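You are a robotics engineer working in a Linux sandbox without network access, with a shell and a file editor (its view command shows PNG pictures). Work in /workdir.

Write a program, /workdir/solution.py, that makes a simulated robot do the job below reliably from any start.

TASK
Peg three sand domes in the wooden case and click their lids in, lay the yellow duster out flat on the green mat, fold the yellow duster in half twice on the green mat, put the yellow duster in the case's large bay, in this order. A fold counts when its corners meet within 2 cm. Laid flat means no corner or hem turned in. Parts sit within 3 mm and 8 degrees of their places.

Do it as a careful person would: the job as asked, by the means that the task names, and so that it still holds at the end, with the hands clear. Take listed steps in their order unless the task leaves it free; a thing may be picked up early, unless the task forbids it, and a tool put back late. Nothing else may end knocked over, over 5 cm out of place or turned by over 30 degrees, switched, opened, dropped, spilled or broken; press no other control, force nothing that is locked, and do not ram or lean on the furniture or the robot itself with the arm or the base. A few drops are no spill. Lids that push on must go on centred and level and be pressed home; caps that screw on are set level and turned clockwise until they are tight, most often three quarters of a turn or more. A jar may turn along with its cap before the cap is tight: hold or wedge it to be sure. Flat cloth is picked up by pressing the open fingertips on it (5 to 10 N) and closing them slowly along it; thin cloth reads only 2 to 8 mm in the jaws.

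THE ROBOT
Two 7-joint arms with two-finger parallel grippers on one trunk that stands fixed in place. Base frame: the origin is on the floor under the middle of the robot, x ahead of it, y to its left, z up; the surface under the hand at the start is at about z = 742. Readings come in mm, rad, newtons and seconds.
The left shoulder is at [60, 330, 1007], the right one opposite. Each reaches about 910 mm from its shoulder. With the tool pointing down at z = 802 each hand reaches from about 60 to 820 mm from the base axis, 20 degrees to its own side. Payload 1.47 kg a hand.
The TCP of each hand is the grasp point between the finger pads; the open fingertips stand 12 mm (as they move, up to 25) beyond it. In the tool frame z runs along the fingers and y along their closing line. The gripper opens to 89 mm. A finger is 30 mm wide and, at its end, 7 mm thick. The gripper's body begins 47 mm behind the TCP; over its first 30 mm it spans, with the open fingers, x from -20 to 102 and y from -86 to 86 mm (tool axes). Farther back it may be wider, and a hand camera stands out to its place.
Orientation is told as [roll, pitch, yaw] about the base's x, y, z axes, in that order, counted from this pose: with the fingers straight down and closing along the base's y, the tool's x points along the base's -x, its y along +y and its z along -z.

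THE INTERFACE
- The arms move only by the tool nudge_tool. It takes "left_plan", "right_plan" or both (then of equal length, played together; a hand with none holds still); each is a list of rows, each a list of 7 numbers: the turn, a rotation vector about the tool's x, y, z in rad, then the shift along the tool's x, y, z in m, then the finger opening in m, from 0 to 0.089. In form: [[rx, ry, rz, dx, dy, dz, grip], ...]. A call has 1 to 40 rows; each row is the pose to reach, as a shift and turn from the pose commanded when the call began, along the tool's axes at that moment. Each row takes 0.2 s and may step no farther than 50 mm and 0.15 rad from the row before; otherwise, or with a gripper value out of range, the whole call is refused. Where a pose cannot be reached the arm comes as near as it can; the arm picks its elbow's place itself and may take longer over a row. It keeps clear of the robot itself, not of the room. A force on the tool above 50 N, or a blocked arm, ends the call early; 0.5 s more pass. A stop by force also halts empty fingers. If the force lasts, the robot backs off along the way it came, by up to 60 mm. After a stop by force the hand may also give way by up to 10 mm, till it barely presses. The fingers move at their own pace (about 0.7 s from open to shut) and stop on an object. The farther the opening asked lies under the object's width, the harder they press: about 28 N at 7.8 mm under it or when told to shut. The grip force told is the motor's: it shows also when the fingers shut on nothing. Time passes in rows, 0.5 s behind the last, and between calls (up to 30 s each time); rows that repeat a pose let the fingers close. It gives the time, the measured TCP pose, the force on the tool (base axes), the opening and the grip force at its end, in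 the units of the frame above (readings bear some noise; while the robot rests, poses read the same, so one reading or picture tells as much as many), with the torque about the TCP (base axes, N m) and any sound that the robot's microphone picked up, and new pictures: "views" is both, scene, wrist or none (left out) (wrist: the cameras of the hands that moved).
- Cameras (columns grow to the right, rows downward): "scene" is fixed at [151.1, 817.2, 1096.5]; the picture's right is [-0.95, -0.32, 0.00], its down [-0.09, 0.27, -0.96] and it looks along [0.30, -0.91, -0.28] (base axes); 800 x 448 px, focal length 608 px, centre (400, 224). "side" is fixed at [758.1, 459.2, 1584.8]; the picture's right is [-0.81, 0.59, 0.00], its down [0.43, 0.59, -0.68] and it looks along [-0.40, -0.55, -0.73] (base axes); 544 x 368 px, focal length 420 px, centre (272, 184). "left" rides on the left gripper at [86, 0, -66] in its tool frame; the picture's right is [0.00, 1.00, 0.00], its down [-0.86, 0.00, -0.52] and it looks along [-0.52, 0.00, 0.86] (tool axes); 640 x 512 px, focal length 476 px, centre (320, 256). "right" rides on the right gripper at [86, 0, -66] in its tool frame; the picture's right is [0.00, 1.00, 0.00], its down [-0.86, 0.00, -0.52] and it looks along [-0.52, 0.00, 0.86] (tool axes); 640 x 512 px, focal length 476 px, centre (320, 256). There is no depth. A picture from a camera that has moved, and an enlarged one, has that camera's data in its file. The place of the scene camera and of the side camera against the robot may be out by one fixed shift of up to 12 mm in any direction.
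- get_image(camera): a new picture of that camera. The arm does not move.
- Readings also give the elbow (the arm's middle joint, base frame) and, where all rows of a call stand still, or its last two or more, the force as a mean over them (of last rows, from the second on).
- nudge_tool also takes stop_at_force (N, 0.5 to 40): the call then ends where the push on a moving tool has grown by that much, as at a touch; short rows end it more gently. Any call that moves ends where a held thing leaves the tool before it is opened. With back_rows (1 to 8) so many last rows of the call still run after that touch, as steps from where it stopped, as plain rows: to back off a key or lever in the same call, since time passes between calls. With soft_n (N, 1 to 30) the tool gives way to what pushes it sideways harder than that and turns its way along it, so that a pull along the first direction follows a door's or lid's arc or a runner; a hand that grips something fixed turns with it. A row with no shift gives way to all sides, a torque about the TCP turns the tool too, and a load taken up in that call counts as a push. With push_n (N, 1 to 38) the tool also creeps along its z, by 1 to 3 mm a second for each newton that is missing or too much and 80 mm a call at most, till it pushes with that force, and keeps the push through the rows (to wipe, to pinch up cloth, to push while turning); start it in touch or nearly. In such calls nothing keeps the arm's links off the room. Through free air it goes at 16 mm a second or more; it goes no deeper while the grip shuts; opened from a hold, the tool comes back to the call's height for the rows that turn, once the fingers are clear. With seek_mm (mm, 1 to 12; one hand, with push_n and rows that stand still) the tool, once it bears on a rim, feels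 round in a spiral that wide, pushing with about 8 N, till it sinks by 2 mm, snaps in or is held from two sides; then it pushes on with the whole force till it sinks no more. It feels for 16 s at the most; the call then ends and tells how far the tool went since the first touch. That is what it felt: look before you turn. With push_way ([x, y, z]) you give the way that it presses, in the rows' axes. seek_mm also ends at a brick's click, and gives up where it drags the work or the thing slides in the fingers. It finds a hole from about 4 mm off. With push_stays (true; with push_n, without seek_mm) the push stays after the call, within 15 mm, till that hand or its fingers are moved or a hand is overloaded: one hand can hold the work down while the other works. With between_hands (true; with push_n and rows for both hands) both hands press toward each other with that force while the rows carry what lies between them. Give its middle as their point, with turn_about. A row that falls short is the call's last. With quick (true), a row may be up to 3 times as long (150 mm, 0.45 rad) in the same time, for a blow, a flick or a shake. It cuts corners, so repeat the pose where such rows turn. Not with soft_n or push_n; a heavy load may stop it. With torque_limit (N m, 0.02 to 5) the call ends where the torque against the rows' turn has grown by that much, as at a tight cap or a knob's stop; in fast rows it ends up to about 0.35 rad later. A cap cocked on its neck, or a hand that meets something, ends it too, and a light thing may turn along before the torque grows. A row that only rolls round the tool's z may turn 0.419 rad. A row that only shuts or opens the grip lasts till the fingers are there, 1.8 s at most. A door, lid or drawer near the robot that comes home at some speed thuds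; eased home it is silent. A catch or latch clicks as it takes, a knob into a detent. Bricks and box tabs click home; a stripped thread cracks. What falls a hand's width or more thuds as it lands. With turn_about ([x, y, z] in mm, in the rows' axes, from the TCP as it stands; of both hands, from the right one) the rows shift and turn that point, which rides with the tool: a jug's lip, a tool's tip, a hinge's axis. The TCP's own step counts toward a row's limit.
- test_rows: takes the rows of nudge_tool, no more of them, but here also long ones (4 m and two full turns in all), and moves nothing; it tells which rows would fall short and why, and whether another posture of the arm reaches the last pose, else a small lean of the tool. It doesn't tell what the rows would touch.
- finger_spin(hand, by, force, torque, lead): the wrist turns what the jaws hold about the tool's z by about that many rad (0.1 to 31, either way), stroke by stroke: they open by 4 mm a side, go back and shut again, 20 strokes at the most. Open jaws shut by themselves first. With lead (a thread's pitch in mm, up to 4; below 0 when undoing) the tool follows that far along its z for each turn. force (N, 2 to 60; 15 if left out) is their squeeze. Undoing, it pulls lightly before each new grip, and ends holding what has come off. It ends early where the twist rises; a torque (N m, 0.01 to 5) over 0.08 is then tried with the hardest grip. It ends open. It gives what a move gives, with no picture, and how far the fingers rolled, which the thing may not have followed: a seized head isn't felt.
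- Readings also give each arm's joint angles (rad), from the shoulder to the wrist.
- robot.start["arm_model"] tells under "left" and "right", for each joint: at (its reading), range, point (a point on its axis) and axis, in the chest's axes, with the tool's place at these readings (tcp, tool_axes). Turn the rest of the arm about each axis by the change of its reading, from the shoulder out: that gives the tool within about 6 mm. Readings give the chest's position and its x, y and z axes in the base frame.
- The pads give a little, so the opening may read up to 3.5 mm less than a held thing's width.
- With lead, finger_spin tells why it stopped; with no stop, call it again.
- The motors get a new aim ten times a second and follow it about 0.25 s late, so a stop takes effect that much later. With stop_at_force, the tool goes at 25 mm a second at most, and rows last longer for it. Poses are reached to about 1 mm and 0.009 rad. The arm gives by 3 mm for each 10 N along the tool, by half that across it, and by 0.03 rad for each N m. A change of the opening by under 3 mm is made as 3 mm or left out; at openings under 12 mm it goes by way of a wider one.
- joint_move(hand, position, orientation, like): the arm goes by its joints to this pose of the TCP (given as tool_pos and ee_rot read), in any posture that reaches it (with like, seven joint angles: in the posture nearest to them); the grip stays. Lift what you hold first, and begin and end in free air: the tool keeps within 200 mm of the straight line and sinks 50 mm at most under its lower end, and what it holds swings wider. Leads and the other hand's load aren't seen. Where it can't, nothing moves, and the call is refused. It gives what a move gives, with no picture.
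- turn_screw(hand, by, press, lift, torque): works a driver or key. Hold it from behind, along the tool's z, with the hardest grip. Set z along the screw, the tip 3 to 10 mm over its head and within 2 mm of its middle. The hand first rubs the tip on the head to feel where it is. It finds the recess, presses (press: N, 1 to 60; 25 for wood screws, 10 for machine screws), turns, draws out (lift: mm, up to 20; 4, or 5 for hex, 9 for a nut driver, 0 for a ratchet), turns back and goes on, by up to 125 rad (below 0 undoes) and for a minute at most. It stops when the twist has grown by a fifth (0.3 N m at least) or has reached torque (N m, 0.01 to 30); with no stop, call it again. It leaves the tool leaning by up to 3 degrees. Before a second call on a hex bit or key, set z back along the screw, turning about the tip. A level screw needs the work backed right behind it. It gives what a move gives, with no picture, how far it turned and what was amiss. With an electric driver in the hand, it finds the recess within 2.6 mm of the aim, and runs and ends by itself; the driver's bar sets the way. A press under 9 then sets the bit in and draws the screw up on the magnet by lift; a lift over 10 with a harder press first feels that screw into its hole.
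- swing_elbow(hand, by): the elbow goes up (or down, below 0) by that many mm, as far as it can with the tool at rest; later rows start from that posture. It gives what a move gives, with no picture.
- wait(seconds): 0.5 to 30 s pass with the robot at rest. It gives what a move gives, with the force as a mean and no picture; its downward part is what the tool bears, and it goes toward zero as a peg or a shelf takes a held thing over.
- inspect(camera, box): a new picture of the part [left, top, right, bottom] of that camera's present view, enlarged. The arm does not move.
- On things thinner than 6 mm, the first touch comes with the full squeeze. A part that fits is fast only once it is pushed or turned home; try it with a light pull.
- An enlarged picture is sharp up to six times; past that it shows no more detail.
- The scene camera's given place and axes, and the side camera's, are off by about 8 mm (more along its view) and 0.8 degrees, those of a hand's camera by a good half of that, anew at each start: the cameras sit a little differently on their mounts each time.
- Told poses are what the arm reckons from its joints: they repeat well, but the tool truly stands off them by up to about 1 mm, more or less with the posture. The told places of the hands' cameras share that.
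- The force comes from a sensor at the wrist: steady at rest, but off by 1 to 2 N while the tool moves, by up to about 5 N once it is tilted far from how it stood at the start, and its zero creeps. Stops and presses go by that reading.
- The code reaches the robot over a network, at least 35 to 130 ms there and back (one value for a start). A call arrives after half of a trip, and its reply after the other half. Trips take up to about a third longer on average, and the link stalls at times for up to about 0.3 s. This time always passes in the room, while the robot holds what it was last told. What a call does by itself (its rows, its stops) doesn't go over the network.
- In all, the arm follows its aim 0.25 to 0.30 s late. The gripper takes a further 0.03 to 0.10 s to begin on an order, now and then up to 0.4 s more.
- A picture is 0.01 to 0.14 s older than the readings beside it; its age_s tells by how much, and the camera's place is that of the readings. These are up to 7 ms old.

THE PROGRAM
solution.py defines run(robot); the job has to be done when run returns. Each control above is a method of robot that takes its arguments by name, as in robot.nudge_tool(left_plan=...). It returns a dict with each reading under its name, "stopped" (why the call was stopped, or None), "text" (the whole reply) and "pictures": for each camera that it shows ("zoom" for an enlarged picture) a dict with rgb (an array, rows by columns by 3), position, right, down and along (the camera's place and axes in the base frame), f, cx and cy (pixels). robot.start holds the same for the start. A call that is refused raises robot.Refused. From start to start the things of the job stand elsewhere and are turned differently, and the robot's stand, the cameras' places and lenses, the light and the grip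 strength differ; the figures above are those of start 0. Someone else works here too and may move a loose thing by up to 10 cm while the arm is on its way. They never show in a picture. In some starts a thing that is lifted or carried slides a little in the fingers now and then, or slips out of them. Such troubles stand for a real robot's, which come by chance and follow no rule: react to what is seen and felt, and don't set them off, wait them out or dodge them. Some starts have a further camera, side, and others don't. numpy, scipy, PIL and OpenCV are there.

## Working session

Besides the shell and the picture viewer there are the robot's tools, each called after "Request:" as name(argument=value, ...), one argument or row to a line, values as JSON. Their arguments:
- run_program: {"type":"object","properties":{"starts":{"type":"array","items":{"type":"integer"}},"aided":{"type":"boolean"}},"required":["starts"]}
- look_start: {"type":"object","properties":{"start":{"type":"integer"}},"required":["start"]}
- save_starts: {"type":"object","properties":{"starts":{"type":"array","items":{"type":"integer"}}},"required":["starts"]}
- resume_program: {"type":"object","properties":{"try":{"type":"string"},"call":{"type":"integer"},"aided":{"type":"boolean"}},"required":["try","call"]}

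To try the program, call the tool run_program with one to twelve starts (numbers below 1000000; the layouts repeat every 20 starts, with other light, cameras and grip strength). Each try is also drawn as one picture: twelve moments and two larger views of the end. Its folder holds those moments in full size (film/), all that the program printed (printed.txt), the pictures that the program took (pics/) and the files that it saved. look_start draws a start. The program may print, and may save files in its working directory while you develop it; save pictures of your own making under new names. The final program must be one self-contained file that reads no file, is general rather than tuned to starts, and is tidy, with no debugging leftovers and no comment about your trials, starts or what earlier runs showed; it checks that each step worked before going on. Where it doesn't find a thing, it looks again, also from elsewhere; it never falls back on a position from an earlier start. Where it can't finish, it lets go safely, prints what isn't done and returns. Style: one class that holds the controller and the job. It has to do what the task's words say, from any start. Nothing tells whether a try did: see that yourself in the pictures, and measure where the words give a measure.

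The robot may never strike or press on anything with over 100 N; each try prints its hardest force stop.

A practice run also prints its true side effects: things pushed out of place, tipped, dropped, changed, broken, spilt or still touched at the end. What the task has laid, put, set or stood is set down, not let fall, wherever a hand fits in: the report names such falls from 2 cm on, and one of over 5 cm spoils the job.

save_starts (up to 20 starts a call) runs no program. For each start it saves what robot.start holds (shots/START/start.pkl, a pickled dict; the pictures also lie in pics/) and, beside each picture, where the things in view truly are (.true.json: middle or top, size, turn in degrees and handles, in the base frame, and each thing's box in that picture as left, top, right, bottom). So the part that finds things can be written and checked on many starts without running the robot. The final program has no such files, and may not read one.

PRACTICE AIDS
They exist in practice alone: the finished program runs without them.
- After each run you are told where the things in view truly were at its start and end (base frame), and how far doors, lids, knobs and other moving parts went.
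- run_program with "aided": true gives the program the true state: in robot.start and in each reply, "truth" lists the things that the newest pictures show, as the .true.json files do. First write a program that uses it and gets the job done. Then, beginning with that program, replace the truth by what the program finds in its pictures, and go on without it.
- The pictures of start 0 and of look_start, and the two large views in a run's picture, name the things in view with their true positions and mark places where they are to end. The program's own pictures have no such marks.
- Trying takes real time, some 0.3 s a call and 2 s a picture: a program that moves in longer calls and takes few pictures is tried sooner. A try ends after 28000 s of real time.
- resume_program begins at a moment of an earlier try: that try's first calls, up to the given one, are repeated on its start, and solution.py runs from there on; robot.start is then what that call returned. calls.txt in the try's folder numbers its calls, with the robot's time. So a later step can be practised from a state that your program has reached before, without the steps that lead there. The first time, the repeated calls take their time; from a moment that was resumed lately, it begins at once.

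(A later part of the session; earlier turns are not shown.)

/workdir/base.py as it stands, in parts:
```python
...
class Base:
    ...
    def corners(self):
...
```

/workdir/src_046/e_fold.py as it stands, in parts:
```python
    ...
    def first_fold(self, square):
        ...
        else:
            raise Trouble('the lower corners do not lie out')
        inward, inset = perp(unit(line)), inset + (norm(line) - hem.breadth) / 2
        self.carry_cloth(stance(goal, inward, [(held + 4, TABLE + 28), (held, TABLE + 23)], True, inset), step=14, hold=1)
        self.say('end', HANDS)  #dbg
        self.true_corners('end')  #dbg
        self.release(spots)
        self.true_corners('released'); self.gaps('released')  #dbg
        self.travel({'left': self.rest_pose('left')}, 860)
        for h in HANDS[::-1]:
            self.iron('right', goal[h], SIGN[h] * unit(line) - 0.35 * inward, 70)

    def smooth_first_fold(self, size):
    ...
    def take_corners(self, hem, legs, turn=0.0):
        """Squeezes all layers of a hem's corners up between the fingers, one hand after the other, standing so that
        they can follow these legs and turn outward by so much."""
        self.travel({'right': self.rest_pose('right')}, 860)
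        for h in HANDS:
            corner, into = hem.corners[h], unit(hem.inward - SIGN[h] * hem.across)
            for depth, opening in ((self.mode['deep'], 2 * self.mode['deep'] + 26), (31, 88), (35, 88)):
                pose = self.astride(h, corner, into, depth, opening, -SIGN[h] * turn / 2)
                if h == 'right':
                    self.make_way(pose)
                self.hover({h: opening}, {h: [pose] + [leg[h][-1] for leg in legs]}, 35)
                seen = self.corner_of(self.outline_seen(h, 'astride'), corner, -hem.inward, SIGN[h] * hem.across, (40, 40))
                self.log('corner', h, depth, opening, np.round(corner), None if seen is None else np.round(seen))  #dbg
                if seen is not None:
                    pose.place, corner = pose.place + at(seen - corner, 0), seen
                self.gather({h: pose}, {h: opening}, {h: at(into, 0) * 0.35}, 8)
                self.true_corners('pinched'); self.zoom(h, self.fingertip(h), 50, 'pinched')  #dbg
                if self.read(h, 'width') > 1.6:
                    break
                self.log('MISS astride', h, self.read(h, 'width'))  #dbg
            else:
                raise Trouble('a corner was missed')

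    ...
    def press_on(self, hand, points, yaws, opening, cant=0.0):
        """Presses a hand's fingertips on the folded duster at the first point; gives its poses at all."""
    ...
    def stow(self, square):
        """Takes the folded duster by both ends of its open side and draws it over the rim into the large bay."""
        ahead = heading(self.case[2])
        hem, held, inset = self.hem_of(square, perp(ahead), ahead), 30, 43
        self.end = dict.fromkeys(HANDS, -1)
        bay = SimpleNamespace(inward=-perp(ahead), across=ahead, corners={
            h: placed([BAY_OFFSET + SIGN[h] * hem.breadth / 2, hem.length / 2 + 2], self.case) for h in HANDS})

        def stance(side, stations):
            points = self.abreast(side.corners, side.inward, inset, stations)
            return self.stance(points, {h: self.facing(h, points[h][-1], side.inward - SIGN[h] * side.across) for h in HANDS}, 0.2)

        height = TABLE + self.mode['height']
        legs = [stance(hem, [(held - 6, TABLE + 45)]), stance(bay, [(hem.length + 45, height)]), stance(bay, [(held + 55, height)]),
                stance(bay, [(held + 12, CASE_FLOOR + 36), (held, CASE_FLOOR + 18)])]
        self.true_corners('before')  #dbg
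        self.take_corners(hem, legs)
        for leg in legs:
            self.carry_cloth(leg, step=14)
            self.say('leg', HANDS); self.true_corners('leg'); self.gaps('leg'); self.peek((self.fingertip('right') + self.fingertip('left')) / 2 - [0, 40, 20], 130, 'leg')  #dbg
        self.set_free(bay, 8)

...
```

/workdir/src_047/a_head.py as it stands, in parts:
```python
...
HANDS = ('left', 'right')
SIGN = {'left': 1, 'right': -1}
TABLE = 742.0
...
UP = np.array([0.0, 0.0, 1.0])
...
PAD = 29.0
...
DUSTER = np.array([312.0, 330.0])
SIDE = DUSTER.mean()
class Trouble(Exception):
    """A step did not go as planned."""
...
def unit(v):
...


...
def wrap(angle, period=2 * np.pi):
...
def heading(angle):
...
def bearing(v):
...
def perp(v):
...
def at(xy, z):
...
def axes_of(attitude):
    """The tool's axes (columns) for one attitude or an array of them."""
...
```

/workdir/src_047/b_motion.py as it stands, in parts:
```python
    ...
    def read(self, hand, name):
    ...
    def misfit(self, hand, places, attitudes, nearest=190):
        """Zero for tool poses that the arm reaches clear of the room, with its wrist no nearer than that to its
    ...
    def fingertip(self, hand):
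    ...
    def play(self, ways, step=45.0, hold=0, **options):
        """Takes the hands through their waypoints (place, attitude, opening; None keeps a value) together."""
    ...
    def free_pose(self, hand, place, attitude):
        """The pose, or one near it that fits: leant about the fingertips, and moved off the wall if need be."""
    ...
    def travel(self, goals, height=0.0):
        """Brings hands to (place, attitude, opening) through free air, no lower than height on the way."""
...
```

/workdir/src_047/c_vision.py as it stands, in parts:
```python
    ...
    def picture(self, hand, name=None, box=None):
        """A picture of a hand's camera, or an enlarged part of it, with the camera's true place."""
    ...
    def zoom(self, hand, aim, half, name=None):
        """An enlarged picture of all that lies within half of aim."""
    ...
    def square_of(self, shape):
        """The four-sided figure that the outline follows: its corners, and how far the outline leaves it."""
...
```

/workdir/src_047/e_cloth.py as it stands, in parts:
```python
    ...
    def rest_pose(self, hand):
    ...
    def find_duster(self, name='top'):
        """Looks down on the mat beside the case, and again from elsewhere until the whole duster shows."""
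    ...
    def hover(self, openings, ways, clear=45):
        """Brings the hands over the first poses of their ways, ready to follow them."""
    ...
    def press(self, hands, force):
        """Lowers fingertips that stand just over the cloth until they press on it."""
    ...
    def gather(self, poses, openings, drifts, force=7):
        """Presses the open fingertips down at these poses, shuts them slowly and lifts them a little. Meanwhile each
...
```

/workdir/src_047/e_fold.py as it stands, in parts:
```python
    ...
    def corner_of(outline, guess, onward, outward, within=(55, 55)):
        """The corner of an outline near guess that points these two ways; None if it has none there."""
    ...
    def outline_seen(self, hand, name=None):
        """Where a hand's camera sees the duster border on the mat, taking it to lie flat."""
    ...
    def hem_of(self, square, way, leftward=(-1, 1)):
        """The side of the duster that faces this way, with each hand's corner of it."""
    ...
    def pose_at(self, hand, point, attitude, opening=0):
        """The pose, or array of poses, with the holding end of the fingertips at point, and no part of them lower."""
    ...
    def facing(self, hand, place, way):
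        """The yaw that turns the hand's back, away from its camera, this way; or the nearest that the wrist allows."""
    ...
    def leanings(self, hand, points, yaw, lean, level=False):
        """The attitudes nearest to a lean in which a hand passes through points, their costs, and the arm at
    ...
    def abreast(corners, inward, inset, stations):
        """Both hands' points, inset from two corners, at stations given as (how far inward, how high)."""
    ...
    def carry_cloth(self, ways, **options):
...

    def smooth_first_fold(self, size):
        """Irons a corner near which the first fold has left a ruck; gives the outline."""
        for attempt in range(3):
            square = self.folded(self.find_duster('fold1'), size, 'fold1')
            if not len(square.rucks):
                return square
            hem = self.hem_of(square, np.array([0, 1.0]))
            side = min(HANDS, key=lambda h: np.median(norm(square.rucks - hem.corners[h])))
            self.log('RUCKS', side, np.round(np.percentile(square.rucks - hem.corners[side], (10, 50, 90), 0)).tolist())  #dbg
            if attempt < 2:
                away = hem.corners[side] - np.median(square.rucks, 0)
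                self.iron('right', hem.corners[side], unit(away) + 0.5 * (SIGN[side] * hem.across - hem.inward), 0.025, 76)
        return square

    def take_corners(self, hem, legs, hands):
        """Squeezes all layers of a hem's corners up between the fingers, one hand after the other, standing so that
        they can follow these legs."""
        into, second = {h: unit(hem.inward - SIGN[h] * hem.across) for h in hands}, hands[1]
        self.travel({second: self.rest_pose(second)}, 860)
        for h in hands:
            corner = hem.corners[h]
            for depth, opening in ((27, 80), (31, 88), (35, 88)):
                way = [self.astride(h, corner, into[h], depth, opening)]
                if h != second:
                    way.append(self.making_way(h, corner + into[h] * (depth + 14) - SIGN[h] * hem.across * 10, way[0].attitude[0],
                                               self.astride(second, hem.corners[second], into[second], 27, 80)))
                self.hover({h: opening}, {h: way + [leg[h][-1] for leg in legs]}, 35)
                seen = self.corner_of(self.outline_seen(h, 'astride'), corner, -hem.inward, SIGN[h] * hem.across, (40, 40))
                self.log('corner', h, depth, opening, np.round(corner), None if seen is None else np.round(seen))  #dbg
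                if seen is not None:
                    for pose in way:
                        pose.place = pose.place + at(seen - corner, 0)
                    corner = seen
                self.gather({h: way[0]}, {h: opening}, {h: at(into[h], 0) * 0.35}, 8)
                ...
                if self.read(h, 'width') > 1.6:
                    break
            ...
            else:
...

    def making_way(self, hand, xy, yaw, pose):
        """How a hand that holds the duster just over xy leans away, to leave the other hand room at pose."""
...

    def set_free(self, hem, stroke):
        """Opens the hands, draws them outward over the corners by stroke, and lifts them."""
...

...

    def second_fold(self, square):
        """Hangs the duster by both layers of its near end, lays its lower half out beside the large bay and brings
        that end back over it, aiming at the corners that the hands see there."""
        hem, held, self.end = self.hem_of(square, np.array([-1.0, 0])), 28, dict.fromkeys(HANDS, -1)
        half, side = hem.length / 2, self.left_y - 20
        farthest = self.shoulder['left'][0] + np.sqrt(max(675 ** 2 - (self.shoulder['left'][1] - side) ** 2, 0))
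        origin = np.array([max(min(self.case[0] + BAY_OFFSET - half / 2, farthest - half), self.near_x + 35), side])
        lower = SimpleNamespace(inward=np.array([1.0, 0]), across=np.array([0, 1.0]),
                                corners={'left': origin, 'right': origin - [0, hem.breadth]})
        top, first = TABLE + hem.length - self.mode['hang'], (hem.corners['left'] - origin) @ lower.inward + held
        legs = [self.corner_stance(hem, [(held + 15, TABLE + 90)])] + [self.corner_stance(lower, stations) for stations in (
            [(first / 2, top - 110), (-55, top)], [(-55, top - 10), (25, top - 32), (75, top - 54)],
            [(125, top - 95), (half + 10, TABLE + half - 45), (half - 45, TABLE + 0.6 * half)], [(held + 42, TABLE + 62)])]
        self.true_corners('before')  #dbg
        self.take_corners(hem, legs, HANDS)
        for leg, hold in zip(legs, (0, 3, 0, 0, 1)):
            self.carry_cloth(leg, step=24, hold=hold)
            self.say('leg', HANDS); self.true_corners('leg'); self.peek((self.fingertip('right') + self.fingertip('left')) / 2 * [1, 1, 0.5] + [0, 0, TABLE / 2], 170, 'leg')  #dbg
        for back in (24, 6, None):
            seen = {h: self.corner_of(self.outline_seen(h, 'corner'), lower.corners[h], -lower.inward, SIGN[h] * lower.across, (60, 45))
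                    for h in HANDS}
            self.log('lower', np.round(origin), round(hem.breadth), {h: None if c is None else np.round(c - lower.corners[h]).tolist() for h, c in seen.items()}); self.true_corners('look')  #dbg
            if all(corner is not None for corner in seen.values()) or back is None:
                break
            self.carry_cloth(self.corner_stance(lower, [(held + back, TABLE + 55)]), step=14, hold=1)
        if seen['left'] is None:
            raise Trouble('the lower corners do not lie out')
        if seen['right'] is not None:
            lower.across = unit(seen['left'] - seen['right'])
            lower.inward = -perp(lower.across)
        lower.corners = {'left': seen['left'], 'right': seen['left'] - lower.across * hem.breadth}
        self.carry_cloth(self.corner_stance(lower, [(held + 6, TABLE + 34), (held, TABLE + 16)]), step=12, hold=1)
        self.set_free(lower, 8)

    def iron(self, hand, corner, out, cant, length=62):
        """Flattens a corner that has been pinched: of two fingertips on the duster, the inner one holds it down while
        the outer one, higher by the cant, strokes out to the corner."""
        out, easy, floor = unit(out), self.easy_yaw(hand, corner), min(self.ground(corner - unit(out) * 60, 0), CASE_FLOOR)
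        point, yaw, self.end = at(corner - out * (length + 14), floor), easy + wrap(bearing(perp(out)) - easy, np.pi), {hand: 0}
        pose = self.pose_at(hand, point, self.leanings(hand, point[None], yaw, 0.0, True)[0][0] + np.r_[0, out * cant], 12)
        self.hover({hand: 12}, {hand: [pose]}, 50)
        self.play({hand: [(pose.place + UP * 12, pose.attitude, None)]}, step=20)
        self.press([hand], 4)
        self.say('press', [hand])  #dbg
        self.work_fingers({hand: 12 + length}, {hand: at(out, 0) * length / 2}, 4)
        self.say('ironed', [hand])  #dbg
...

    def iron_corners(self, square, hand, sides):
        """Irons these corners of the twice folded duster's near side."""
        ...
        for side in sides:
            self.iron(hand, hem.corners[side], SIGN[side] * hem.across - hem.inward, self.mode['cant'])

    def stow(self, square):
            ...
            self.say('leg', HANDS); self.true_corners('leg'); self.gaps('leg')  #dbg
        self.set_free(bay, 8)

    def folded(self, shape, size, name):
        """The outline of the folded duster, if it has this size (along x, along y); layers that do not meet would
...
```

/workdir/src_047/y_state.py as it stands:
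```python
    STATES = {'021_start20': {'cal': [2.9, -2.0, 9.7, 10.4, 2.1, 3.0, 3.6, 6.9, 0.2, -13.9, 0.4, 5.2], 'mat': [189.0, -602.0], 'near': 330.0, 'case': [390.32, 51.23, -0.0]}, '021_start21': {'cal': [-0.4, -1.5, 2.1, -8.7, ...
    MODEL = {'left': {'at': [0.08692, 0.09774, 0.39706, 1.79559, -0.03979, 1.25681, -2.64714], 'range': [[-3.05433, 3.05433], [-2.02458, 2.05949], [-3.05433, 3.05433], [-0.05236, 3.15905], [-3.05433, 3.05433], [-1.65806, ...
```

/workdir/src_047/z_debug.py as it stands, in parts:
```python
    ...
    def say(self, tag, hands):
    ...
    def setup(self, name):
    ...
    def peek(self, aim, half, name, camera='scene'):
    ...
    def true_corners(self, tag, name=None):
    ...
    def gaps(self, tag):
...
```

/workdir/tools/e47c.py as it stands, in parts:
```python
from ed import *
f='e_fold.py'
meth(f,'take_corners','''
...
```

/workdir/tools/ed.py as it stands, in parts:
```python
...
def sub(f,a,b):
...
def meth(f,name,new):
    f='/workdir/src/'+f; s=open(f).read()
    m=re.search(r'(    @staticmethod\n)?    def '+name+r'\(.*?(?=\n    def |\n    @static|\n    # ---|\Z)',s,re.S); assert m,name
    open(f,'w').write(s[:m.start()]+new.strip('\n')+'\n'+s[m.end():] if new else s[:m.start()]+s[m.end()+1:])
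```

```bash
cd /workdir; cp src_046/e_fold.py src/e_fold.py; cat > tools/e48.py <<'EOF'
from ed import *
import re
f='e_fold.py'
s47=open('/workdir/src_047/e_fold.py').read()
def from47(name):
    return re.search(r'    def '+name+r'\(.*?(?=\n    def |\n    @static|\Z)',s47,re.S).group(0)
sub(f,'''        self.travel({'left': self.rest_pose('left')}, 860)
        for h in HANDS[::-1]:
            self.iron('right', goal[h], SIGN[h] * unit(line) - 0.35 * inward, 70)
''','')
meth(f,'smooth_first_fold',from47('smooth_first_fold'))
meth(f,'make_way',from47('making_way'))
meth(f,'astride','''
    def astride(self, hand, corner, into, depth, opening, bias, lean=0.0):
        """The pose with a fingertip on either side of a corner that leans most nearly so far into it."""
        yaw, leans = self.facing(hand, corner, into, bias), np.linspace(lean, -0.68, 17) - 0.08 * (not lean)
        attitudes = np.c_[np.full(17, yaw), np.outer(leans, -self.end[hand] * heading(yaw))]
        points = at(corner + into * depth, TABLE) + np.outer((leans > 0) * PAD * np.cos(leans), at(into, 0))
        places = self.pose_at(hand, points, attitudes, opening).place
        lack = self.misfit(hand, places, attitudes)
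        k = np.argmin(lack + np.arange(17))
        self.log('astride', hand, np.round(attitudes[k], 2), round(lack[k]))  #dbg
        if lack[k] > 12:
            raise Trouble('a corner is out of reach')
        return SimpleNamespace(place=places[k], attitude=attitudes[k])
''')
meth(f,'take_corners','''
    def take_corners(self, hem, legs, depths, turn=0.0, lean=0.0):
        """Squeezes all layers of a hem's corners up between the fingers, one hand after the other, standing so that
        they can follow these legs and turn outward by so much."""
        into = {h: unit(hem.inward - SIGN[h] * hem.across) for h in HANDS}

        def astride(h, corner, depth):
            return self.astride(h, corner, into[h], depth, min(2 * depth + 26, 88), -SIGN[h] * turn / 2, lean * (h == 'left'))

        self.travel({'right': self.rest_pose('right')}, 860)
        for h, least in zip(HANDS, depths):
            corner = hem.corners[h]
            for depth in least + np.array([0, 4, 8]):
                way, opening = [astride(h, corner, depth)], min(2 * depth + 26, 88)
                if h == 'left':
                    way.append(self.making_way(h, corner + into[h] * (depth + 14 + 20 * lean) - hem.across * 10, way[0].attitude[0],
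                                               astride('right', hem.corners['right'], depths[1])))
                self.hover({h: opening}, {h: way + [leg[h][-1] for leg in legs]}, 35)
                seen = self.corner_of(self.outline_seen(h, 'astride'), corner, -hem.inward, SIGN[h] * hem.across, (40, 40))
                self.log('corner', h, depth, opening, np.round(corner), None if seen is None else np.round(seen))  #dbg
                if seen is not None:
                    for pose in way:
                        pose.place = pose.place + at(seen - corner, 0)
                    corner = seen
                self.gather({h: way[0]}, {h: opening}, {h: at(into[h], 0) * self.mode['drift']}, 8)
                self.true_corners('pinched'); self.zoom(h, self.fingertip(h), 50, 'pinched')  #dbg
                if self.read(h, 'width') > 1.6:
                    break
                self.log('MISS astride', h, self.read(h, 'width'))  #dbg
            else:
                raise Trouble('a corner was missed')
            if way[1:]:
                self.carry_cloth({h: way[1:]})
''')
meth(f,'set_free','''
    def set_free(self, hands, hem, stroke):
        """Opens hands, draws them outward over their corners by stroke, and lifts them."""
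        self.say('end', hands)  #dbg
        self.true_corners('end')  #dbg
        if self.mode['film']: [self.zoom(h, self.fingertip(h), 60, 'end') for h in hands]; self.peek(self.fingertip(hands[0]), 90, 'end')  #dbg
        self.play({h: [(self.place[h] + UP * 13 * abs(axes_of(self.attitude[h])[2, 1]), None, 26)] for h in hands}, hold=3)
        if self.mode['film']: self.true_corners('open')  #dbg
        ways = {h: [self.place[h] + at((SIGN[h] * hem.across - self.mode['onward'] * hem.inward) * stroke, z) for z in (0, 45)] for h in hands}
        for k, step in enumerate((12, 25)):
            self.play({h: [(*self.free_pose(h, ways[h][k], self.attitude[h]), None)] for h in hands}, step=step)
        self.true_corners('freed'); self.gaps('freed')  #dbg
''')
meth(f,'second_fold','''
    def second_fold(self, square):
        """Lifts the near end over onto the far one, aiming at the corners that the left hand sees there. The hands
        lean apart and turn outward by half a turn, so that the corners point onward again."""
        hem, far = (self.hem_of(square, np.array([way, 0.0])) for way in (-1, 1))
        held, slack, self.end = self.mode['held'], 0.0, {'left': -1, 'right': 1}
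        half, arm = hem.length / 2, hem.length / 2 - held
        route = [(-half - 0.8 * arm, 0.45 * arm, 36, 0.2, 0.45), (-half - 0.35 * arm, 0.8 * arm, 40, 0.45, 0.7),
                 (-half + 0.15 * arm, 0.85 * arm, 45, 0.7, 0.9), (-58, 0.5 * arm, 48, 1, 0.9), (-held - 4, 26, 48, 1, 0.9)]

        def stance(u, height, inset, turned, lean):
            points = self.abreast(far.corners, hem.inward, inset + slack, [(u, TABLE + height)])
            yaws = {h: self.facing(h, points[h][0], heading(bearing(hem.inward) + SIGN[h] * np.pi * (turned - 0.25)),
                                   SIGN[h] * np.pi * (turned - 0.5)) for h in HANDS}
            return self.stance(points, yaws, lean)

        self.take_corners(hem, [stance(*station) for station in route], self.mode['depths'], np.pi, self.mode['lean'])
        for station in route:
            if station is route[-1]:
                self.find_again(far, self.outline_seen('left', 'corner'))
            self.carry_cloth(stance(*station), step=25, hold=1)
            pull = (self.read('right', 'wrist_force') - self.read('left', 'wrist_force'))[:2] @ hem.across / 2
            self.log('pull', round(pull, 1), round(slack, 1), [float(self.read(h, 'width')) for h in HANDS])  #dbg
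            slack += 0.6 * max(pull - 2.5, 0)
        self.set_free(['right'], far, 45)
        point = at(far.corners['left'] + far.inward * held - far.across * self.mode['inset'], TABLE + 16)
        attitude = self.leanings('left', point[None], self.attitude['left'][0], -far.across * 0.9)[0][0]
        self.carry_cloth({'left': [self.pose_at('left', point, attitude)]}, step=12, hold=1)
        self.set_free(['left'], far, self.mode['stroke'])

    def find_again(self, hem, outline):
        """Moves a hem's corners to where an outline shows them; one that it does not show moves with the other."""
        seen = {h: self.corner_of(outline, hem.corners[h], -hem.inward, SIGN[h] * hem.across, (45, 35)) for h in HANDS}
        shifts = {h: seen[h] - hem.corners[h] for h in HANDS if seen[h] is not None}
        self.log('far', {h: np.round(c).tolist() for h, c in hem.corners.items()}, {h: np.round(s).tolist() for h, s in shifts.items()})  #dbg
        for h in HANDS:
            hem.corners[h] = hem.corners[h] + shifts.get(h, sum(shifts.values()))
''')
meth(f,'iron',from47('iron').replace('''        point, yaw, self.end = at(corner - out * (length + 14), floor), easy + wrap(bearing(perp(out)) - easy, np.pi), {hand: 0}
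        pose = self.pose_at(hand, point, self.leanings(hand, point[None], yaw, 0.0, True)[0][0] + np.r_[0, out * cant], 12)
        self.hover({hand: 12}, {hand: [pose]}, 50)
        self.play({hand: [(pose.place + UP * 12, pose.attitude, None)]}, step=20)
        self.press([hand], 4)
        self.say('press', [hand])  #dbg
''','''        self.press_on(hand, [at(corner - out * (length + 14), floor)], [easy + wrap(bearing(perp(out)) - easy, np.pi)], 12, np.r_[0, out * cant])
'''))
sub(f,"SIGN[side] * hem.across - hem.inward)\n","SIGN[side] * hem.across - hem.inward, self.mode['cant'])\n")
sub(f,"self.take_corners(hem, legs)","self.take_corners(hem, legs, (27, 27))")
sub(f,"self.set_free(bay, 8)","self.set_free(HANDS, bay, 8)")
EOF
cd tools; python3 e48.py
cat > /workdir/tools/state.py <<'EOF'
import sys,re,ast
src=open('/workdir/src/y_state.py').read().split('\n')
S={}
for name in sys.argv[1:]:
    log=open(f'/workdir/runs/{name}/log.txt').read()
    cal=ast.literal_eval(re.search(r'CAL (\[.*?\])',log).group(1))[:12]
    m=re.search(r'mat \[\s*(\S+)\s+(\S+)\] near (\S+)',log)
    case=ast.literal_eval(re.search(r'OVER case (\[.*?\])',log).group(1))
    S[name]=dict(cal=cal,mat=[float(m.group(1)),float(m.group(2))],near=float(m.group(3)),case=case)
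    t=float(re.findall(r'(\S+) GAPS fold1',log)[0])
    calls=[l for l in open(f'/workdir/runs/{name}/calls.txt') if abs(float(l.split()[1])-t)<1.0]
    print(name,t,calls)
src[0]='    STATES = '+repr(S)
open('/workdir/src/y_state.py','w').write('\n'.join(src))
EOF
python3 state.py 046_start104 047_start125 046_start116 047_start133
cat > /workdir/src/x_res.py <<'EOF'

    MODE = dict(state='046_start104', film=True, cant=0.05, held=25, depths=(27, 18), lean=0.0, drift=0.35, inset=36, stroke=45, onward=0.25, height=65)

    def test(self):
        self.mode = dict(self.MODE)
        self.setup(self.mode['state'])
        for h in HANDS: self.picture(h)
        shape = self.find_duster('fold1'); square = self.square_of(shape); self.gaps('fold1')
        size = DUSTER[::1 if self.hem_of(square, np.array([0, 1.0])).breadth < SIDE else -1]
        self.second_fold(square)
        self.iron_corners(self.folded(self.find_duster('raw'), size / 2, 'raw'), 'right', ['left'])
        self.folded(self.find_duster('fold2'), size / 2, 'fold2')
EOF
cd /workdir; tools/build.sh x_res.py; cat tools/mockfold.py | head -80
```

```text
046_start104 238.4 ['135 238.4 s nudge_tool\n', '136 238.4 s get_image\n', '137 238.8 s inspect\n', '138 239.1 s inspect\n']
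047_start125 274.4 ['142 274.4 s nudge_tool\n', '143 274.6 s get_image\n', '144 275.0 s inspect\n']
046_start116 236.0 ['129 236.0 s nudge_tool\n', '130 236.0 s get_image\n', '131 236.4 s inspect\n', '132 236.7 s inspect\n']
047_start133 259.2 ['136 259.2 s nudge_tool\n', '137 259.2 s get_image\n', '138 259.7 s inspect\n', '139 260.0 s inspect\n']
import sys; sys.path[:0]=['/workdir','/workdir/tools']
from mock import *
import os; os.chdir('/workdir/tmp')
for k in map(int,sys.argv[1:]):
    m=Mock(k); j=Job(m); m.job=j; j.say=lambda *a:None; j.keep=lambda *a:None; j.cloth_truth=lambda:None; j.peek=lambda *a:None; j.thing0=j.thing; j.gaps=lambda *a:None; j.zoom=lambda *a:None; j.true_corners=lambda *a:None
    j.log=lambda *a,**k:(print(*a,**k) if a[0][:6] in os.environ.get('SHOW','astrid stance elbow MISS way').split() else None)
    c=j.thing('wooden case')['centre']; x0=max(c[0]-166,330+0.5*max(0,c[1]-70)); yl=c[1]-170; o=np.array([x0,yl])
    j.case=np.r_[c[:2],0.]; j.mat=j.case[:2]-[191,660]; j.wall=j.mat[1]-30; j.near_x=x0; j.left_y=yl
    j.mode=dict(j.MODE,film=False,**eval(os.environ.get('M','{}'))); j.outline_seen=lambda *a:np.zeros((0,2))
    print('=====',k,c); j.posture('left',*j.rest_pose('left')[:2]); j.posture('right',*j.rest_pose('right')[:2]); t=time.time()
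    dx=float(os.environ.get('DX',35))
    j.corner_of=lambda o,g,*a:g; j.lower_hem=lambda hem,o,i:(o,i)
    dy=float(os.environ.get('DY',75)); fx=float(os.environ.get('FX',0))
    xx=max(min(c[0]-43,60+np.sqrt(675**2-(330-yl+20)**2)-160),x0+35)
    m.polys=[rect(o+[fx+156,-187],0,312,330),rect(o+[dx+156,-dy-83],0,312,165),*[rect(np.array([xx+80,yl-20-82]),0,160,165)]*2,*[rect(j.case[:2]+[37,0],0,160,165)]*2]
    j.thing=lambda n:dict(own_corners=np.zeros((4,3))); j.look_over=lambda:None; j.refine_box=lambda p,h,t,c:c
    print(j.put_duster_away(),'cpu',time.time()-t,'margin',m.marg)
```

Request:
resume_program(
  try="046_start104",
  call=136,
  aided=true,
)

```text
start 104: the program ran to its end; ended at 308 s after 61 calls; force stops 0; side effects: none; picture: runs/048_start104/film.png
truly, at the start (base frame, mm): collared sand dome middle [256.0, 309.0, 765.0], turned -124.0 degrees; collared sand dome middle [355.0, 274.0, 768.0], turned -90.0 degrees; collared sand dome middle [469.0, 269.0, 765.0], turned -32.0 degrees; cast lid middle [312.0, 216.0, 756.0], turned -46.0 degrees; cast lid middle [251.0, 188.0, 748.0], turned 120.0 degrees; cast lid middle [352.0, 224.0, 756.0], turned 47.0 degrees; yellow duster middle [535.0, -333.0, 761.0], its own corners [[525.0, -357.0, 743.0], [410.0, -370.0, 752.0], [497.0, -377.0, 743.0], [664.0, -325.0, 743.0]], 30% lying open; green mat top [591.0, 10.0, 742.0], turned -90.0 degrees; case's large bay top [427.0, 50.0, 748.0], turned -90.0 degrees; wooden case middle [390.0, 50.0, 754.0], turned -90.0 degrees; dome board middle [355.0, 250.0, 746.0], turned -90.0 degrees
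truly, at the end (base frame, mm): collared sand dome middle [256.0, 309.0, 765.0], turned -124.0 degrees; collared sand dome middle [355.0, 274.0, 768.0], turned -90.0 degrees; collared sand dome middle [469.0, 269.0, 765.0], turned -32.0 degrees; cast lid middle [312.0, 216.0, 756.0], turned -46.0 degrees; cast lid middle [251.0, 188.0, 748.0], turned 120.0 degrees; cast lid middle [352.0, 224.0, 756.0], turned 47.0 degrees; yellow duster middle [601.0, -238.0, 748.0], its own corners [[676.0, -172.0, 743.0], [671.0, -168.0, 745.0], [683.0, -148.0, 743.0], [664.0, -146.0, 754.0]], 28% lying open; green mat top [591.0, 10.0, 742.0], turned -90.0 degrees; case's large bay top [427.0, 50.0, 748.0], turned -90.0 degrees; dome board middle [355.0, 250.0, 746.0], turned -90.0 degrees; wooden case middle [390.0, 50.0, 754.0], turned -90.0 degrees
real 189
```

```bash
cd /workdir; cat > tools/rs.sh <<'EOF'
#!/bin/bash
d=$(ls -d /workdir/runs/* | tail -1); echo $d
grep -v "PIC\|press\|worked\|shut\|lifted\|elbow\|stance\|TRUE corners\|TRUE freed\|TRUE ironed\|joints off" $d/log.txt | cut -c1-200
EOF
chmod +x tools/rs.sh; tools/rs.sh; d=runs/048_start104; python3 tools/montage.py tmp/a.png 4 400 $(ls $d/p*_{pinched_left,pinched_right,corner_left,end,end_left,raw_right,zfold2_right}.png)
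```

```text
/workdir/runs/048_start104
 240.2 GAPS fold1 [[168, -3, 1], [168, -2, 3], [-170, -1, 3], [-167, 5, 1]] near [2.0, 2.0, 7.0, 7.0] max 338
 243.3 astride left [-6.95 -0.06  0.05] 0
 243.3 astride right [-2.37 -0.06 -0.06] 0
 243.3 way [-6.95  0.15 -0.25] 23
 247.7 corner left 27 80 [ 343. -171.] [ 344. -170.]
 257.0   TRUE pinched [[680, -177, 1], [676, -174, 3], [368, -195, 55], [360, -189, 25]]
 258.8 astride right [-2.37 -0.06 -0.06] 0
 260.6 corner right 18 62 [ 342. -328.] [ 340. -325.]
 268.3   TRUE pinched [[672, -174, 1], [665, -170, 3], [361, -198, 55], [361, -201, 24]]
 271.1 pull 0.3 0.0 [2.6, 2.6]
 273.4 pull 0.4 0.0 [2.6, 2.6]
 275.6 pull 0.3 0.0 [2.6, 2.6]
 278.2 pull 0.3 0.0 [2.6, 2.6]
 278.2 far {'left': [682.0, -176.0], 'right': [680.0, -335.0]} {'left': [-7.0, 5.0], 'right': [-7.0, 1.0]}
 280.1 pull 0.5 0.0 [2.6, 2.6]
 280.1 end r [655.1, -299.4, 795.3] o[-5.51, 0.0, 0.9] F[0.0, 0.6, 0.0] w2.6 ff21.5
 280.1   TRUE end [[673, -174, 1], [667, -171, 3], [647, -197, 52], [657, -225, 41]]
 282.2   TRUE open [[673, -174, 1], [667, -170, 3], [647, -197, 53], [657, -225, 41]]
 284.7 GAPS freed [[12, 18, 1], [6, 21, 3], [-14, -5, 52], [-4, -33, 41]] near [7.0, 7.0, 32.0, 32.0] max 67
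 285.9 end l [657.8, -193.9, 786.5] o[-3.94, 0.05, -0.85] F[-0.1, 0.1, 0.5] w2.6 ff24.7
 285.9   TRUE end [[674, -174, 1], [667, -170, 3], [651, -185, 43], [661, -213, 31]]
 288.0   TRUE open [[674, -174, 1], [667, -170, 4], [656, -176, 42], [641, -199, 45]]
 290.4 GAPS freed [[4, -11, 1], [-2, -7, 4], [8, 11, 1], [-8, 6, 22]] near [8.0, 8.0, 21.0, 23.0] max 30
 293.2 FOLDED raw [165. 156.] over [[2.0, 2.0], [3.0, 26.0]] wavy 15 blunt [3.0, 2.0, 17.0, 4.0] skew 3 rucks 325
 293.2 GAPS raw [[4, -11, 1], [-2, -7, 4], [8, 11, 1], [-8, 6, 22]] near [8.0, 8.0, 21.0, 23.0] max 30
 303.3 ironed r [646.4, -185.4, 764.9] o[-3.84, 0.03, 0.04] F[-0.7, -1.0, 4.7] w71.7 ff1.3
 304.5 GAPS ironed [[2, -14, 1], [-2, -10, 3], [10, 10, 1], [-10, 12, 12]] near [7.0, 7.0, 22.0, 22.0] max 31
 307.5 FOLDED fold2 [165. 156.] over [[2.0, 7.0], [2.0, 28.0]] wavy 17 blunt [3.0, 2.0, 17.0, 5.0] skew 2 rucks 333
 307.5 GAPS fold2 [[2, -14, 1], [-2, -10, 3], [10, 10, 1], [-10, 12, 12]] near [7.0, 7.0, 22.0, 22.0] max 31
```

View /workdir/tmp/a.png

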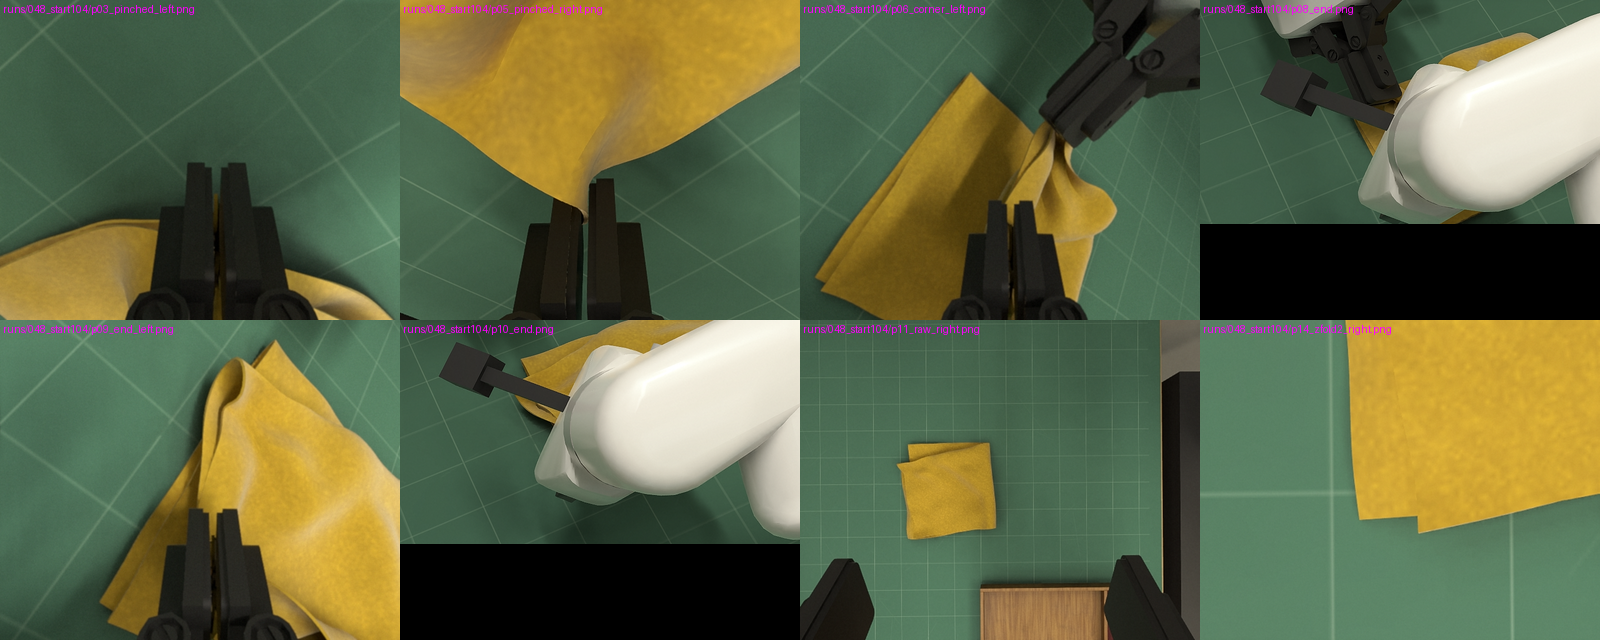

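```bash
cd /workdir/tools; cat > e49.py <<'EOF'
from ed import *
f='e_fold.py'
sub(f,'''        self.set_free(['right'], far, 45)
        point = at(far.corners['left'] + far.inward * held - far.across * self.mode['inset'], TABLE + 16)
        attitude = self.leanings('left', point[None], self.attitude['left'][0], -far.across * 0.9)[0][0]
        self.carry_cloth({'left': [self.pose_at('left', point, attitude)]}, step=12, hold=1)
        self.set_free(['left'], far, self.mode['stroke'])
''','''        self.set_free(['left'], far, 45)
        point = at(far.corners['right'] + far.inward * self.mode['held2'] + far.across * self.mode['inset'], TABLE + 12)
        attitude = self.leanings('right', point[None], self.attitude['right'][0], far.across * 0.9)[0][0]
        self.carry_cloth({'right': [self.pose_at('right', point, attitude)]}, step=12, hold=1)
        self.set_free(['right'], far, self.mode['stroke'])
''')
sub(f,"(-held - 4, 26, 48, 1, 0.9)","(-held, 18, 44, 1, 0.9)")
sub('x_res.py',"inset=36, stroke=45","inset=24, held2=18, stroke=25")
sub('x_res.py',"film=True","film=False")
EOF
python3 e49.py; ./build.sh x_res.py
```

```text
(no output)
```

Request:
resume_program(
  try="046_start104",
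  call=136,
  aided=true,
)

```text
start 104: the program ran to its end; ended at 314 s after 54 calls; force stops 0; side effects: none; picture: runs/049_start104/film.png
truly, at the start (base frame, mm): collared sand dome middle [256.0, 309.0, 765.0], turned -124.0 degrees; collared sand dome middle [355.0, 274.0, 768.0], turned -90.0 degrees; collared sand dome middle [469.0, 269.0, 765.0], turned -32.0 degrees; cast lid middle [312.0, 216.0, 756.0], turned -46.0 degrees; cast lid middle [251.0, 188.0, 748.0], turned 120.0 degrees; cast lid middle [352.0, 224.0, 756.0], turned 47.0 degrees; yellow duster middle [535.0, -333.0, 761.0], its own corners [[525.0, -357.0, 743.0], [410.0, -370.0, 752.0], [497.0, -377.0, 743.0], [664.0, -325.0, 743.0]], 30% lying open; green mat top [591.0, 10.0, 742.0], turned -90.0 degrees; case's large bay top [427.0, 50.0, 748.0], turned -90.0 degrees; wooden case middle [390.0, 50.0, 754.0], turned -90.0 degrees; dome board middle [355.0, 250.0, 746.0], turned -90.0 degrees
truly, at the end (base frame, mm): collared sand dome middle [256.0, 309.0, 765.0], turned -124.0 degrees; collared sand dome middle [355.0, 274.0, 768.0], turned -90.0 degrees; collared sand dome middle [469.0, 269.0, 765.0], turned -32.0 degrees; cast lid middle [312.0, 216.0, 756.0], turned -46.0 degrees; cast lid middle [251.0, 188.0, 748.0], turned 120.0 degrees; cast lid middle [352.0, 224.0, 756.0], turned 47.0 degrees; yellow duster middle [607.0, -259.0, 748.0], its own corners [[684.0, -190.0, 743.0], [680.0, -187.0, 746.0], [704.0, -204.0, 743.0], [698.0, -199.0, 755.0]], 26% lying open; green mat top [591.0, 10.0, 742.0], turned -90.0 degrees; case's large bay top [427.0, 50.0, 748.0], turned -90.0 degrees; dome board middle [355.0, 250.0, 746.0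], turned -90.0 degrees; wooden case middle [390.0, 50.0, 754.0], turned -90.0 degrees
real 183
```

```bash
cd /workdir; tools/rs.sh | grep -v "astride\|way \|^.*end [lr] "
```

```text
/workdir/runs/049_start104
 240.2 GAPS fold1 [[168, -3, 1], [168, -2, 3], [-170, -1, 3], [-167, 5, 1]] near [2.0, 2.0, 7.0, 7.0] max 338
 247.7 corner left 27 80 [ 343. -171.] [ 344. -170.]
 256.7   TRUE pinched [[679, -177, 1], [677, -175, 3], [369, -198, 56], [360, -190, 26]]
 261.1 corner right 18 62 [ 342. -328.] [ 342. -325.]
 274.2   TRUE pinched [[670, -177, 1], [666, -175, 3], [364, -200, 57], [361, -202, 24]]
 277.7 pull 0.1 0.0 [2.9, 2.9]
 280.0 pull 1.4 0.0 [2.9, 2.9]
 282.2 pull 1.0 0.0 [2.9, 2.9]
 284.8 pull 0.4 0.0 [2.6, 2.9]
 284.8 far {'left': [682.0, -176.0], 'right': [680.0, -335.0]} {'left': [-11.0, 2.0], 'right': [-12.0, 1.0]}
 286.7 pull 2.4 0.0 [2.6, 2.9]
 286.7   TRUE end [[671, -178, 1], [667, -175, 3], [645, -195, 43], [657, -224, 33]]
 290.8 GAPS freed [[4, 7, 1], [0, 10, 3], [9, -4, 29], [-13, -14, 40]] near [5.0, 5.0, 27.0, 27.0] max 47
 292.8   TRUE end [[683, -192, 1], [679, -189, 3], [696, -215, 22], [675, -219, 38]]
 296.5 GAPS freed [[-5, 9, 1], [-9, 13, 4], [11, -6, 1], [3, -16, 20]] near [6.0, 6.0, 22.0, 23.0] max 35
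 299.5 FOLDED raw [165. 156.] over [[-8.0, 11.0], [1.0, 4.0]] wavy 16 blunt [3.0, 5.0, 17.0, 3.0] skew 8 rucks 504
 299.5 GAPS raw [[-5, 9, 1], [-9, 13, 4], [11, -6, 1], [3, -16, 20]] near [6.0, 6.0, 22.0, 23.0] max 35
 309.6 ironed r [664.7, -219.8, 763.8] o[-4.1, 0.04, 0.02] F[-1.2, -1.1, 3.7] w74.2 ff2.2
 310.8 GAPS ironed [[-8, 5, 1], [-12, 8, 4], [12, -9, 1], [6, -4, 13]] near [6.0, 6.0, 14.0, 14.0] max 30
 314.0 FOLDED fold2 [165. 156.] over [[-2.0, 11.0], [-1.0, 5.0]] wavy 6 blunt [3.0, 3.0, 9.0, 3.0] skew 4 rucks 92
 314.0 GAPS fold2 [[-8, 5, 1], [-12, 8, 4], [12, -9, 1], [6, -4, 13]] near [6.0, 6.0, 14.0, 14.0] max 30
```

```bash
cd /workdir/tools; cat > e50.py <<'EOF'
from ed import *
f='e_fold.py'
sub(f,'''        self.set_free(['left'], far, 45)
        point = at(far.corners['right'] + far.inward * self.mode['held2'] + far.across * self.mode['inset'], TABLE + 12)
        attitude = self.leanings('right', point[None], self.attitude['right'][0], far.across * 0.9)[0][0]
        self.carry_cloth({'right': [self.pose_at('right', point, attitude)]}, step=12, hold=1)
        self.set_free(['right'], far, self.mode['stroke'])
''','''        for hands, stroke in self.mode['free']:
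            self.set_free(hands, far, stroke)
''')
sub(f,'''            points = self.abreast(far.corners, hem.inward, inset + slack, [(u, TABLE + height)])
''','''            points = self.abreast(far.corners, hem.inward, inset + slack, [(u, TABLE + height)])
            points = {h: p - at(far.across, 0) * self.mode['aside'] * turned for h, p in points.items()}
''')
sub('x_res.py',"inset=24, held2=18, stroke=25","aside=15, free=((['left'], 58), (['right'], 22))")
sub('x_res.py',"held=25","held=30")
EOF
python3 e50.py; ./build.sh x_res.py
```

```text
(no output)
```

Request:
resume_program(
  try="046_start104",
  call=136,
  aided=true,
)

```text
start 104: the program ran to its end; ended at 305 s after 53 calls; force stops 0; side effects: none; picture: runs/050_start104/film.png
truly, at the start (base frame, mm): collared sand dome middle [256.0, 309.0, 765.0], turned -124.0 degrees; collared sand dome middle [355.0, 274.0, 768.0], turned -90.0 degrees; collared sand dome middle [469.0, 269.0, 765.0], turned -32.0 degrees; cast lid middle [312.0, 216.0, 756.0], turned -46.0 degrees; cast lid middle [251.0, 188.0, 748.0], turned 120.0 degrees; cast lid middle [352.0, 224.0, 756.0], turned 47.0 degrees; yellow duster middle [535.0, -333.0, 761.0], its own corners [[525.0, -357.0, 743.0], [410.0, -370.0, 752.0], [497.0, -377.0, 743.0], [664.0, -325.0, 743.0]], 30% lying open; green mat top [591.0, 10.0, 742.0], turned -90.0 degrees; case's large bay top [427.0, 50.0, 748.0], turned -90.0 degrees; wooden case middle [390.0, 50.0, 754.0], turned -90.0 degrees; dome board middle [355.0, 250.0, 746.0], turned -90.0 degrees
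truly, at the end (base frame, mm): collared sand dome middle [256.0, 309.0, 765.0], turned -124.0 degrees; collared sand dome middle [355.0, 274.0, 768.0], turned -90.0 degrees; collared sand dome middle [469.0, 269.0, 765.0], turned -32.0 degrees; cast lid middle [312.0, 216.0, 756.0], turned -46.0 degrees; cast lid middle [251.0, 188.0, 748.0], turned 120.0 degrees; cast lid middle [352.0, 224.0, 756.0], turned 47.0 degrees; yellow duster middle [593.0, -249.0, 747.0], its own corners [[676.0, -175.0, 743.0], [672.0, -171.0, 745.0], [688.0, -195.0, 743.0], [671.0, -192.0, 759.0]], 27% lying open; green mat top [591.0, 10.0, 742.0], turned -90.0 degrees; case's large bay top [427.0, 50.0, 748.0], turned -90.0 degrees; dome board middle [355.0, 250.0, 746.0], turned -90.0 degrees; wooden case middle [390.0, 50.0, 754.0], turned -90.0 degrees
real 206
```

```bash
cd /workdir; tools/rs.sh | grep -v "astride\|way \|^.*end [lr] "; d=$(ls -d runs/* | tail -1); python3 tools/montage.py tmp/a.png 3 400 $(ls $d/p*_{raw_right,fold2_right,zfold2_right}.png)
```

```text
/workdir/runs/050_start104
 240.2 GAPS fold1 [[168, -3, 1], [168, -2, 3], [-170, -1, 3], [-167, 5, 1]] near [2.0, 2.0, 7.0, 7.0] max 338
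 247.5 corner left 27 80 [ 343. -171.] [ 344. -170.]
 256.3   TRUE pinched [[679, -177, 1], [677, -175, 3], [366, -194, 54], [360, -189, 24]]
 260.1 corner right 18 62 [ 342. -328.] [ 339. -326.]
 268.4   TRUE pinched [[671, -174, 1], [666, -171, 3], [360, -196, 53], [360, -201, 23]]
 271.0 pull 0.3 0.0 [2.9, 2.6]
 273.3 pull -0.0 0.0 [2.9, 2.6]
 275.6 pull 0.3 0.0 [2.9, 1.9]
 278.1 pull 0.1 0.0 [2.9, 1.9]
 278.1 far {'left': [682.0, -176.0], 'right': [680.0, -335.0]} {'right': [-11.0, 3.0]}
 280.0 pull 0.8 0.0 [2.9, 1.9]
 280.0   TRUE end [[675, -176, 1], [671, -172, 3], [644, -210, 43], [653, -238, 34]]
 284.3 GAPS freed [[0, 12, 1], [-4, 16, 3], [12, -9, 5], [-9, -19, 26]] near [6.0, 6.0, 25.0, 31.0] max 42
 284.3   TRUE end [[675, -176, 1], [671, -172, 3], [687, -197, 5], [666, -207, 26]]
 288.0 GAPS freed [[0, 12, 1], [-4, 15, 3], [12, -9, 1], [-8, -19, 25]] near [5.0, 5.0, 24.0, 33.0] max 41
 290.7 FOLDED raw [165. 156.] over [[1.0, 7.0], [3.0, 0.0]] wavy 9 blunt [3.0, 1.0, 12.0, 3.0] skew 14 rucks 265
 290.7 GAPS raw [[0, 12, 1], [-4, 15, 3], [12, -9, 1], [-8, -19, 25]] near [5.0, 5.0, 24.0, 33.0] max 41
 300.3 ironed r [650.2, -205.6, 764.1] o[-4.04, 0.03, 0.02] F[-1.1, -0.8, 3.6] w74.2 ff1.6
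 301.5 GAPS ironed [[-1, 8, 1], [-5, 12, 3], [11, -12, 1], [-6, -9, 17]] near [6.0, 6.0, 23.0, 24.0] max 29
 304.5 FOLDED fold2 [165. 156.] over [[-0.0, 10.0], [5.0, -0.0]] wavy 11 blunt [2.0, 1.0, 15.0, 2.0] skew 19 rucks 0
 304.5 GAPS fold2 [[-1, 8, 1], [-5, 12, 3], [11, -12, 1], [-6, -9, 17]] near [6.0, 6.0, 23.0, 24.0] max 29
```

View /workdir/tmp/a.png

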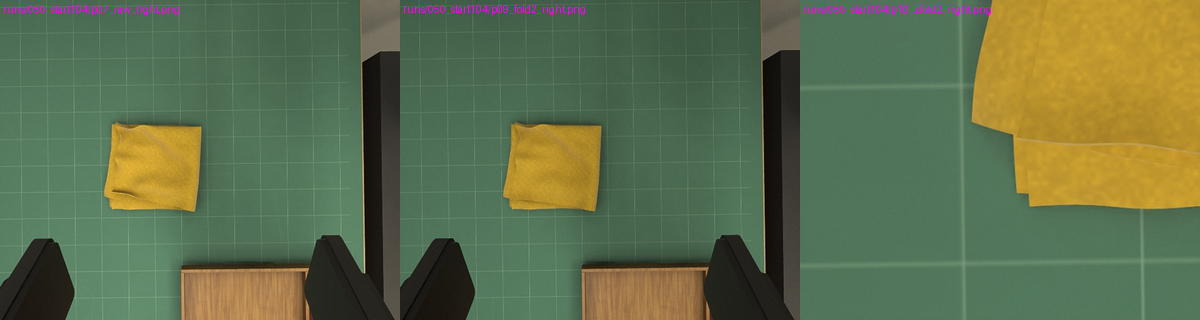

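```bash
cd /workdir/tools; cat > e51.py <<'EOF'
from ed import *
f='e_fold.py'
sub(f,'''        for hands, stroke in self.mode['free']:
            self.set_free(hands, far, stroke)
''','''        self.set_free(['left'], far, 45)
        for inset, z in self.mode['back']:
            point = at(far.corners['right'] + far.inward * held + far.across * inset, TABLE + z)
            self.carry_cloth({'right': [self.pose_at('right', point, self.attitude['right'])]}, step=12, hold=1)
            self.true_corners('back %d' % inset)  #dbg
        self.set_free(['right'], far, 35)
''')
sub('x_res.py',"aside=15, free=((['left'], 58), (['right'], 22))","aside=-12, back=((48, 28), (40, 28), (32, 26), (24, 20))")
sub('x_res.py',"held=30, depths=(27, 18), lean=0.0, drift=0.35","held=27, depths=(23, 18), lean=0.0, drift=0.25")
EOF
python3 e51.py; ./build.sh x_res.py
```

```text
(no output)
```

Request:
resume_program(
  try="046_start104",
  call=136,
  aided=true,
)

```text
start 104: the program ran to its end; ended at 314 s after 61 calls; force stops 0; side effects: none; picture: runs/051_start104/film.png
truly, at the start (base frame, mm): collared sand dome middle [256.0, 309.0, 765.0], turned -124.0 degrees; collared sand dome middle [355.0, 274.0, 768.0], turned -90.0 degrees; collared sand dome middle [469.0, 269.0, 765.0], turned -32.0 degrees; cast lid middle [312.0, 216.0, 756.0], turned -46.0 degrees; cast lid middle [251.0, 188.0, 748.0], turned 120.0 degrees; cast lid middle [352.0, 224.0, 756.0], turned 47.0 degrees; yellow duster middle [535.0, -333.0, 761.0], its own corners [[525.0, -357.0, 743.0], [410.0, -370.0, 752.0], [497.0, -377.0, 743.0], [664.0, -325.0, 743.0]], 30% lying open; green mat top [591.0, 10.0, 742.0], turned -90.0 degrees; case's large bay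 top [427.0, 50.0, 748.0], turned -90.0 degrees; wooden case middle [390.0, 50.0, 754.0], turned -90.0 degrees; dome board middle [355.0, 250.0, 746.0], turned -90.0 degrees
truly, at the end (base frame, mm): collared sand dome middle [256.0, 309.0, 765.0], turned -124.0 degrees; collared sand dome middle [355.0, 274.0, 768.0], turned -90.0 degrees; collared sand dome middle [469.0, 269.0, 765.0], turned -32.0 degrees; cast lid middle [312.0, 216.0, 756.0], turned -46.0 degrees; cast lid middle [251.0, 188.0, 748.0], turned 120.0 degrees; cast lid middle [352.0, 224.0, 756.0], turned 47.0 degrees; yellow duster middle [589.0, -253.0, 747.0], its own corners [[672.0, -177.0, 743.0], [671.0, -174.0, 745.0], [685.0, -204.0, 743.0], [679.0, -206.0, 758.0]], 26% lying open; green mat top [591.0, 10.0, 742.0], turned -90.0 degrees; case's large bay top [427.0, 50.0, 748.0], turned -90.0 degrees; dome board middle [355.0, 250.0, 746.0], turned -90.0 degrees; wooden case middle [390.0, 50.0, 754.0], turned -90.0 degrees
real 266
```

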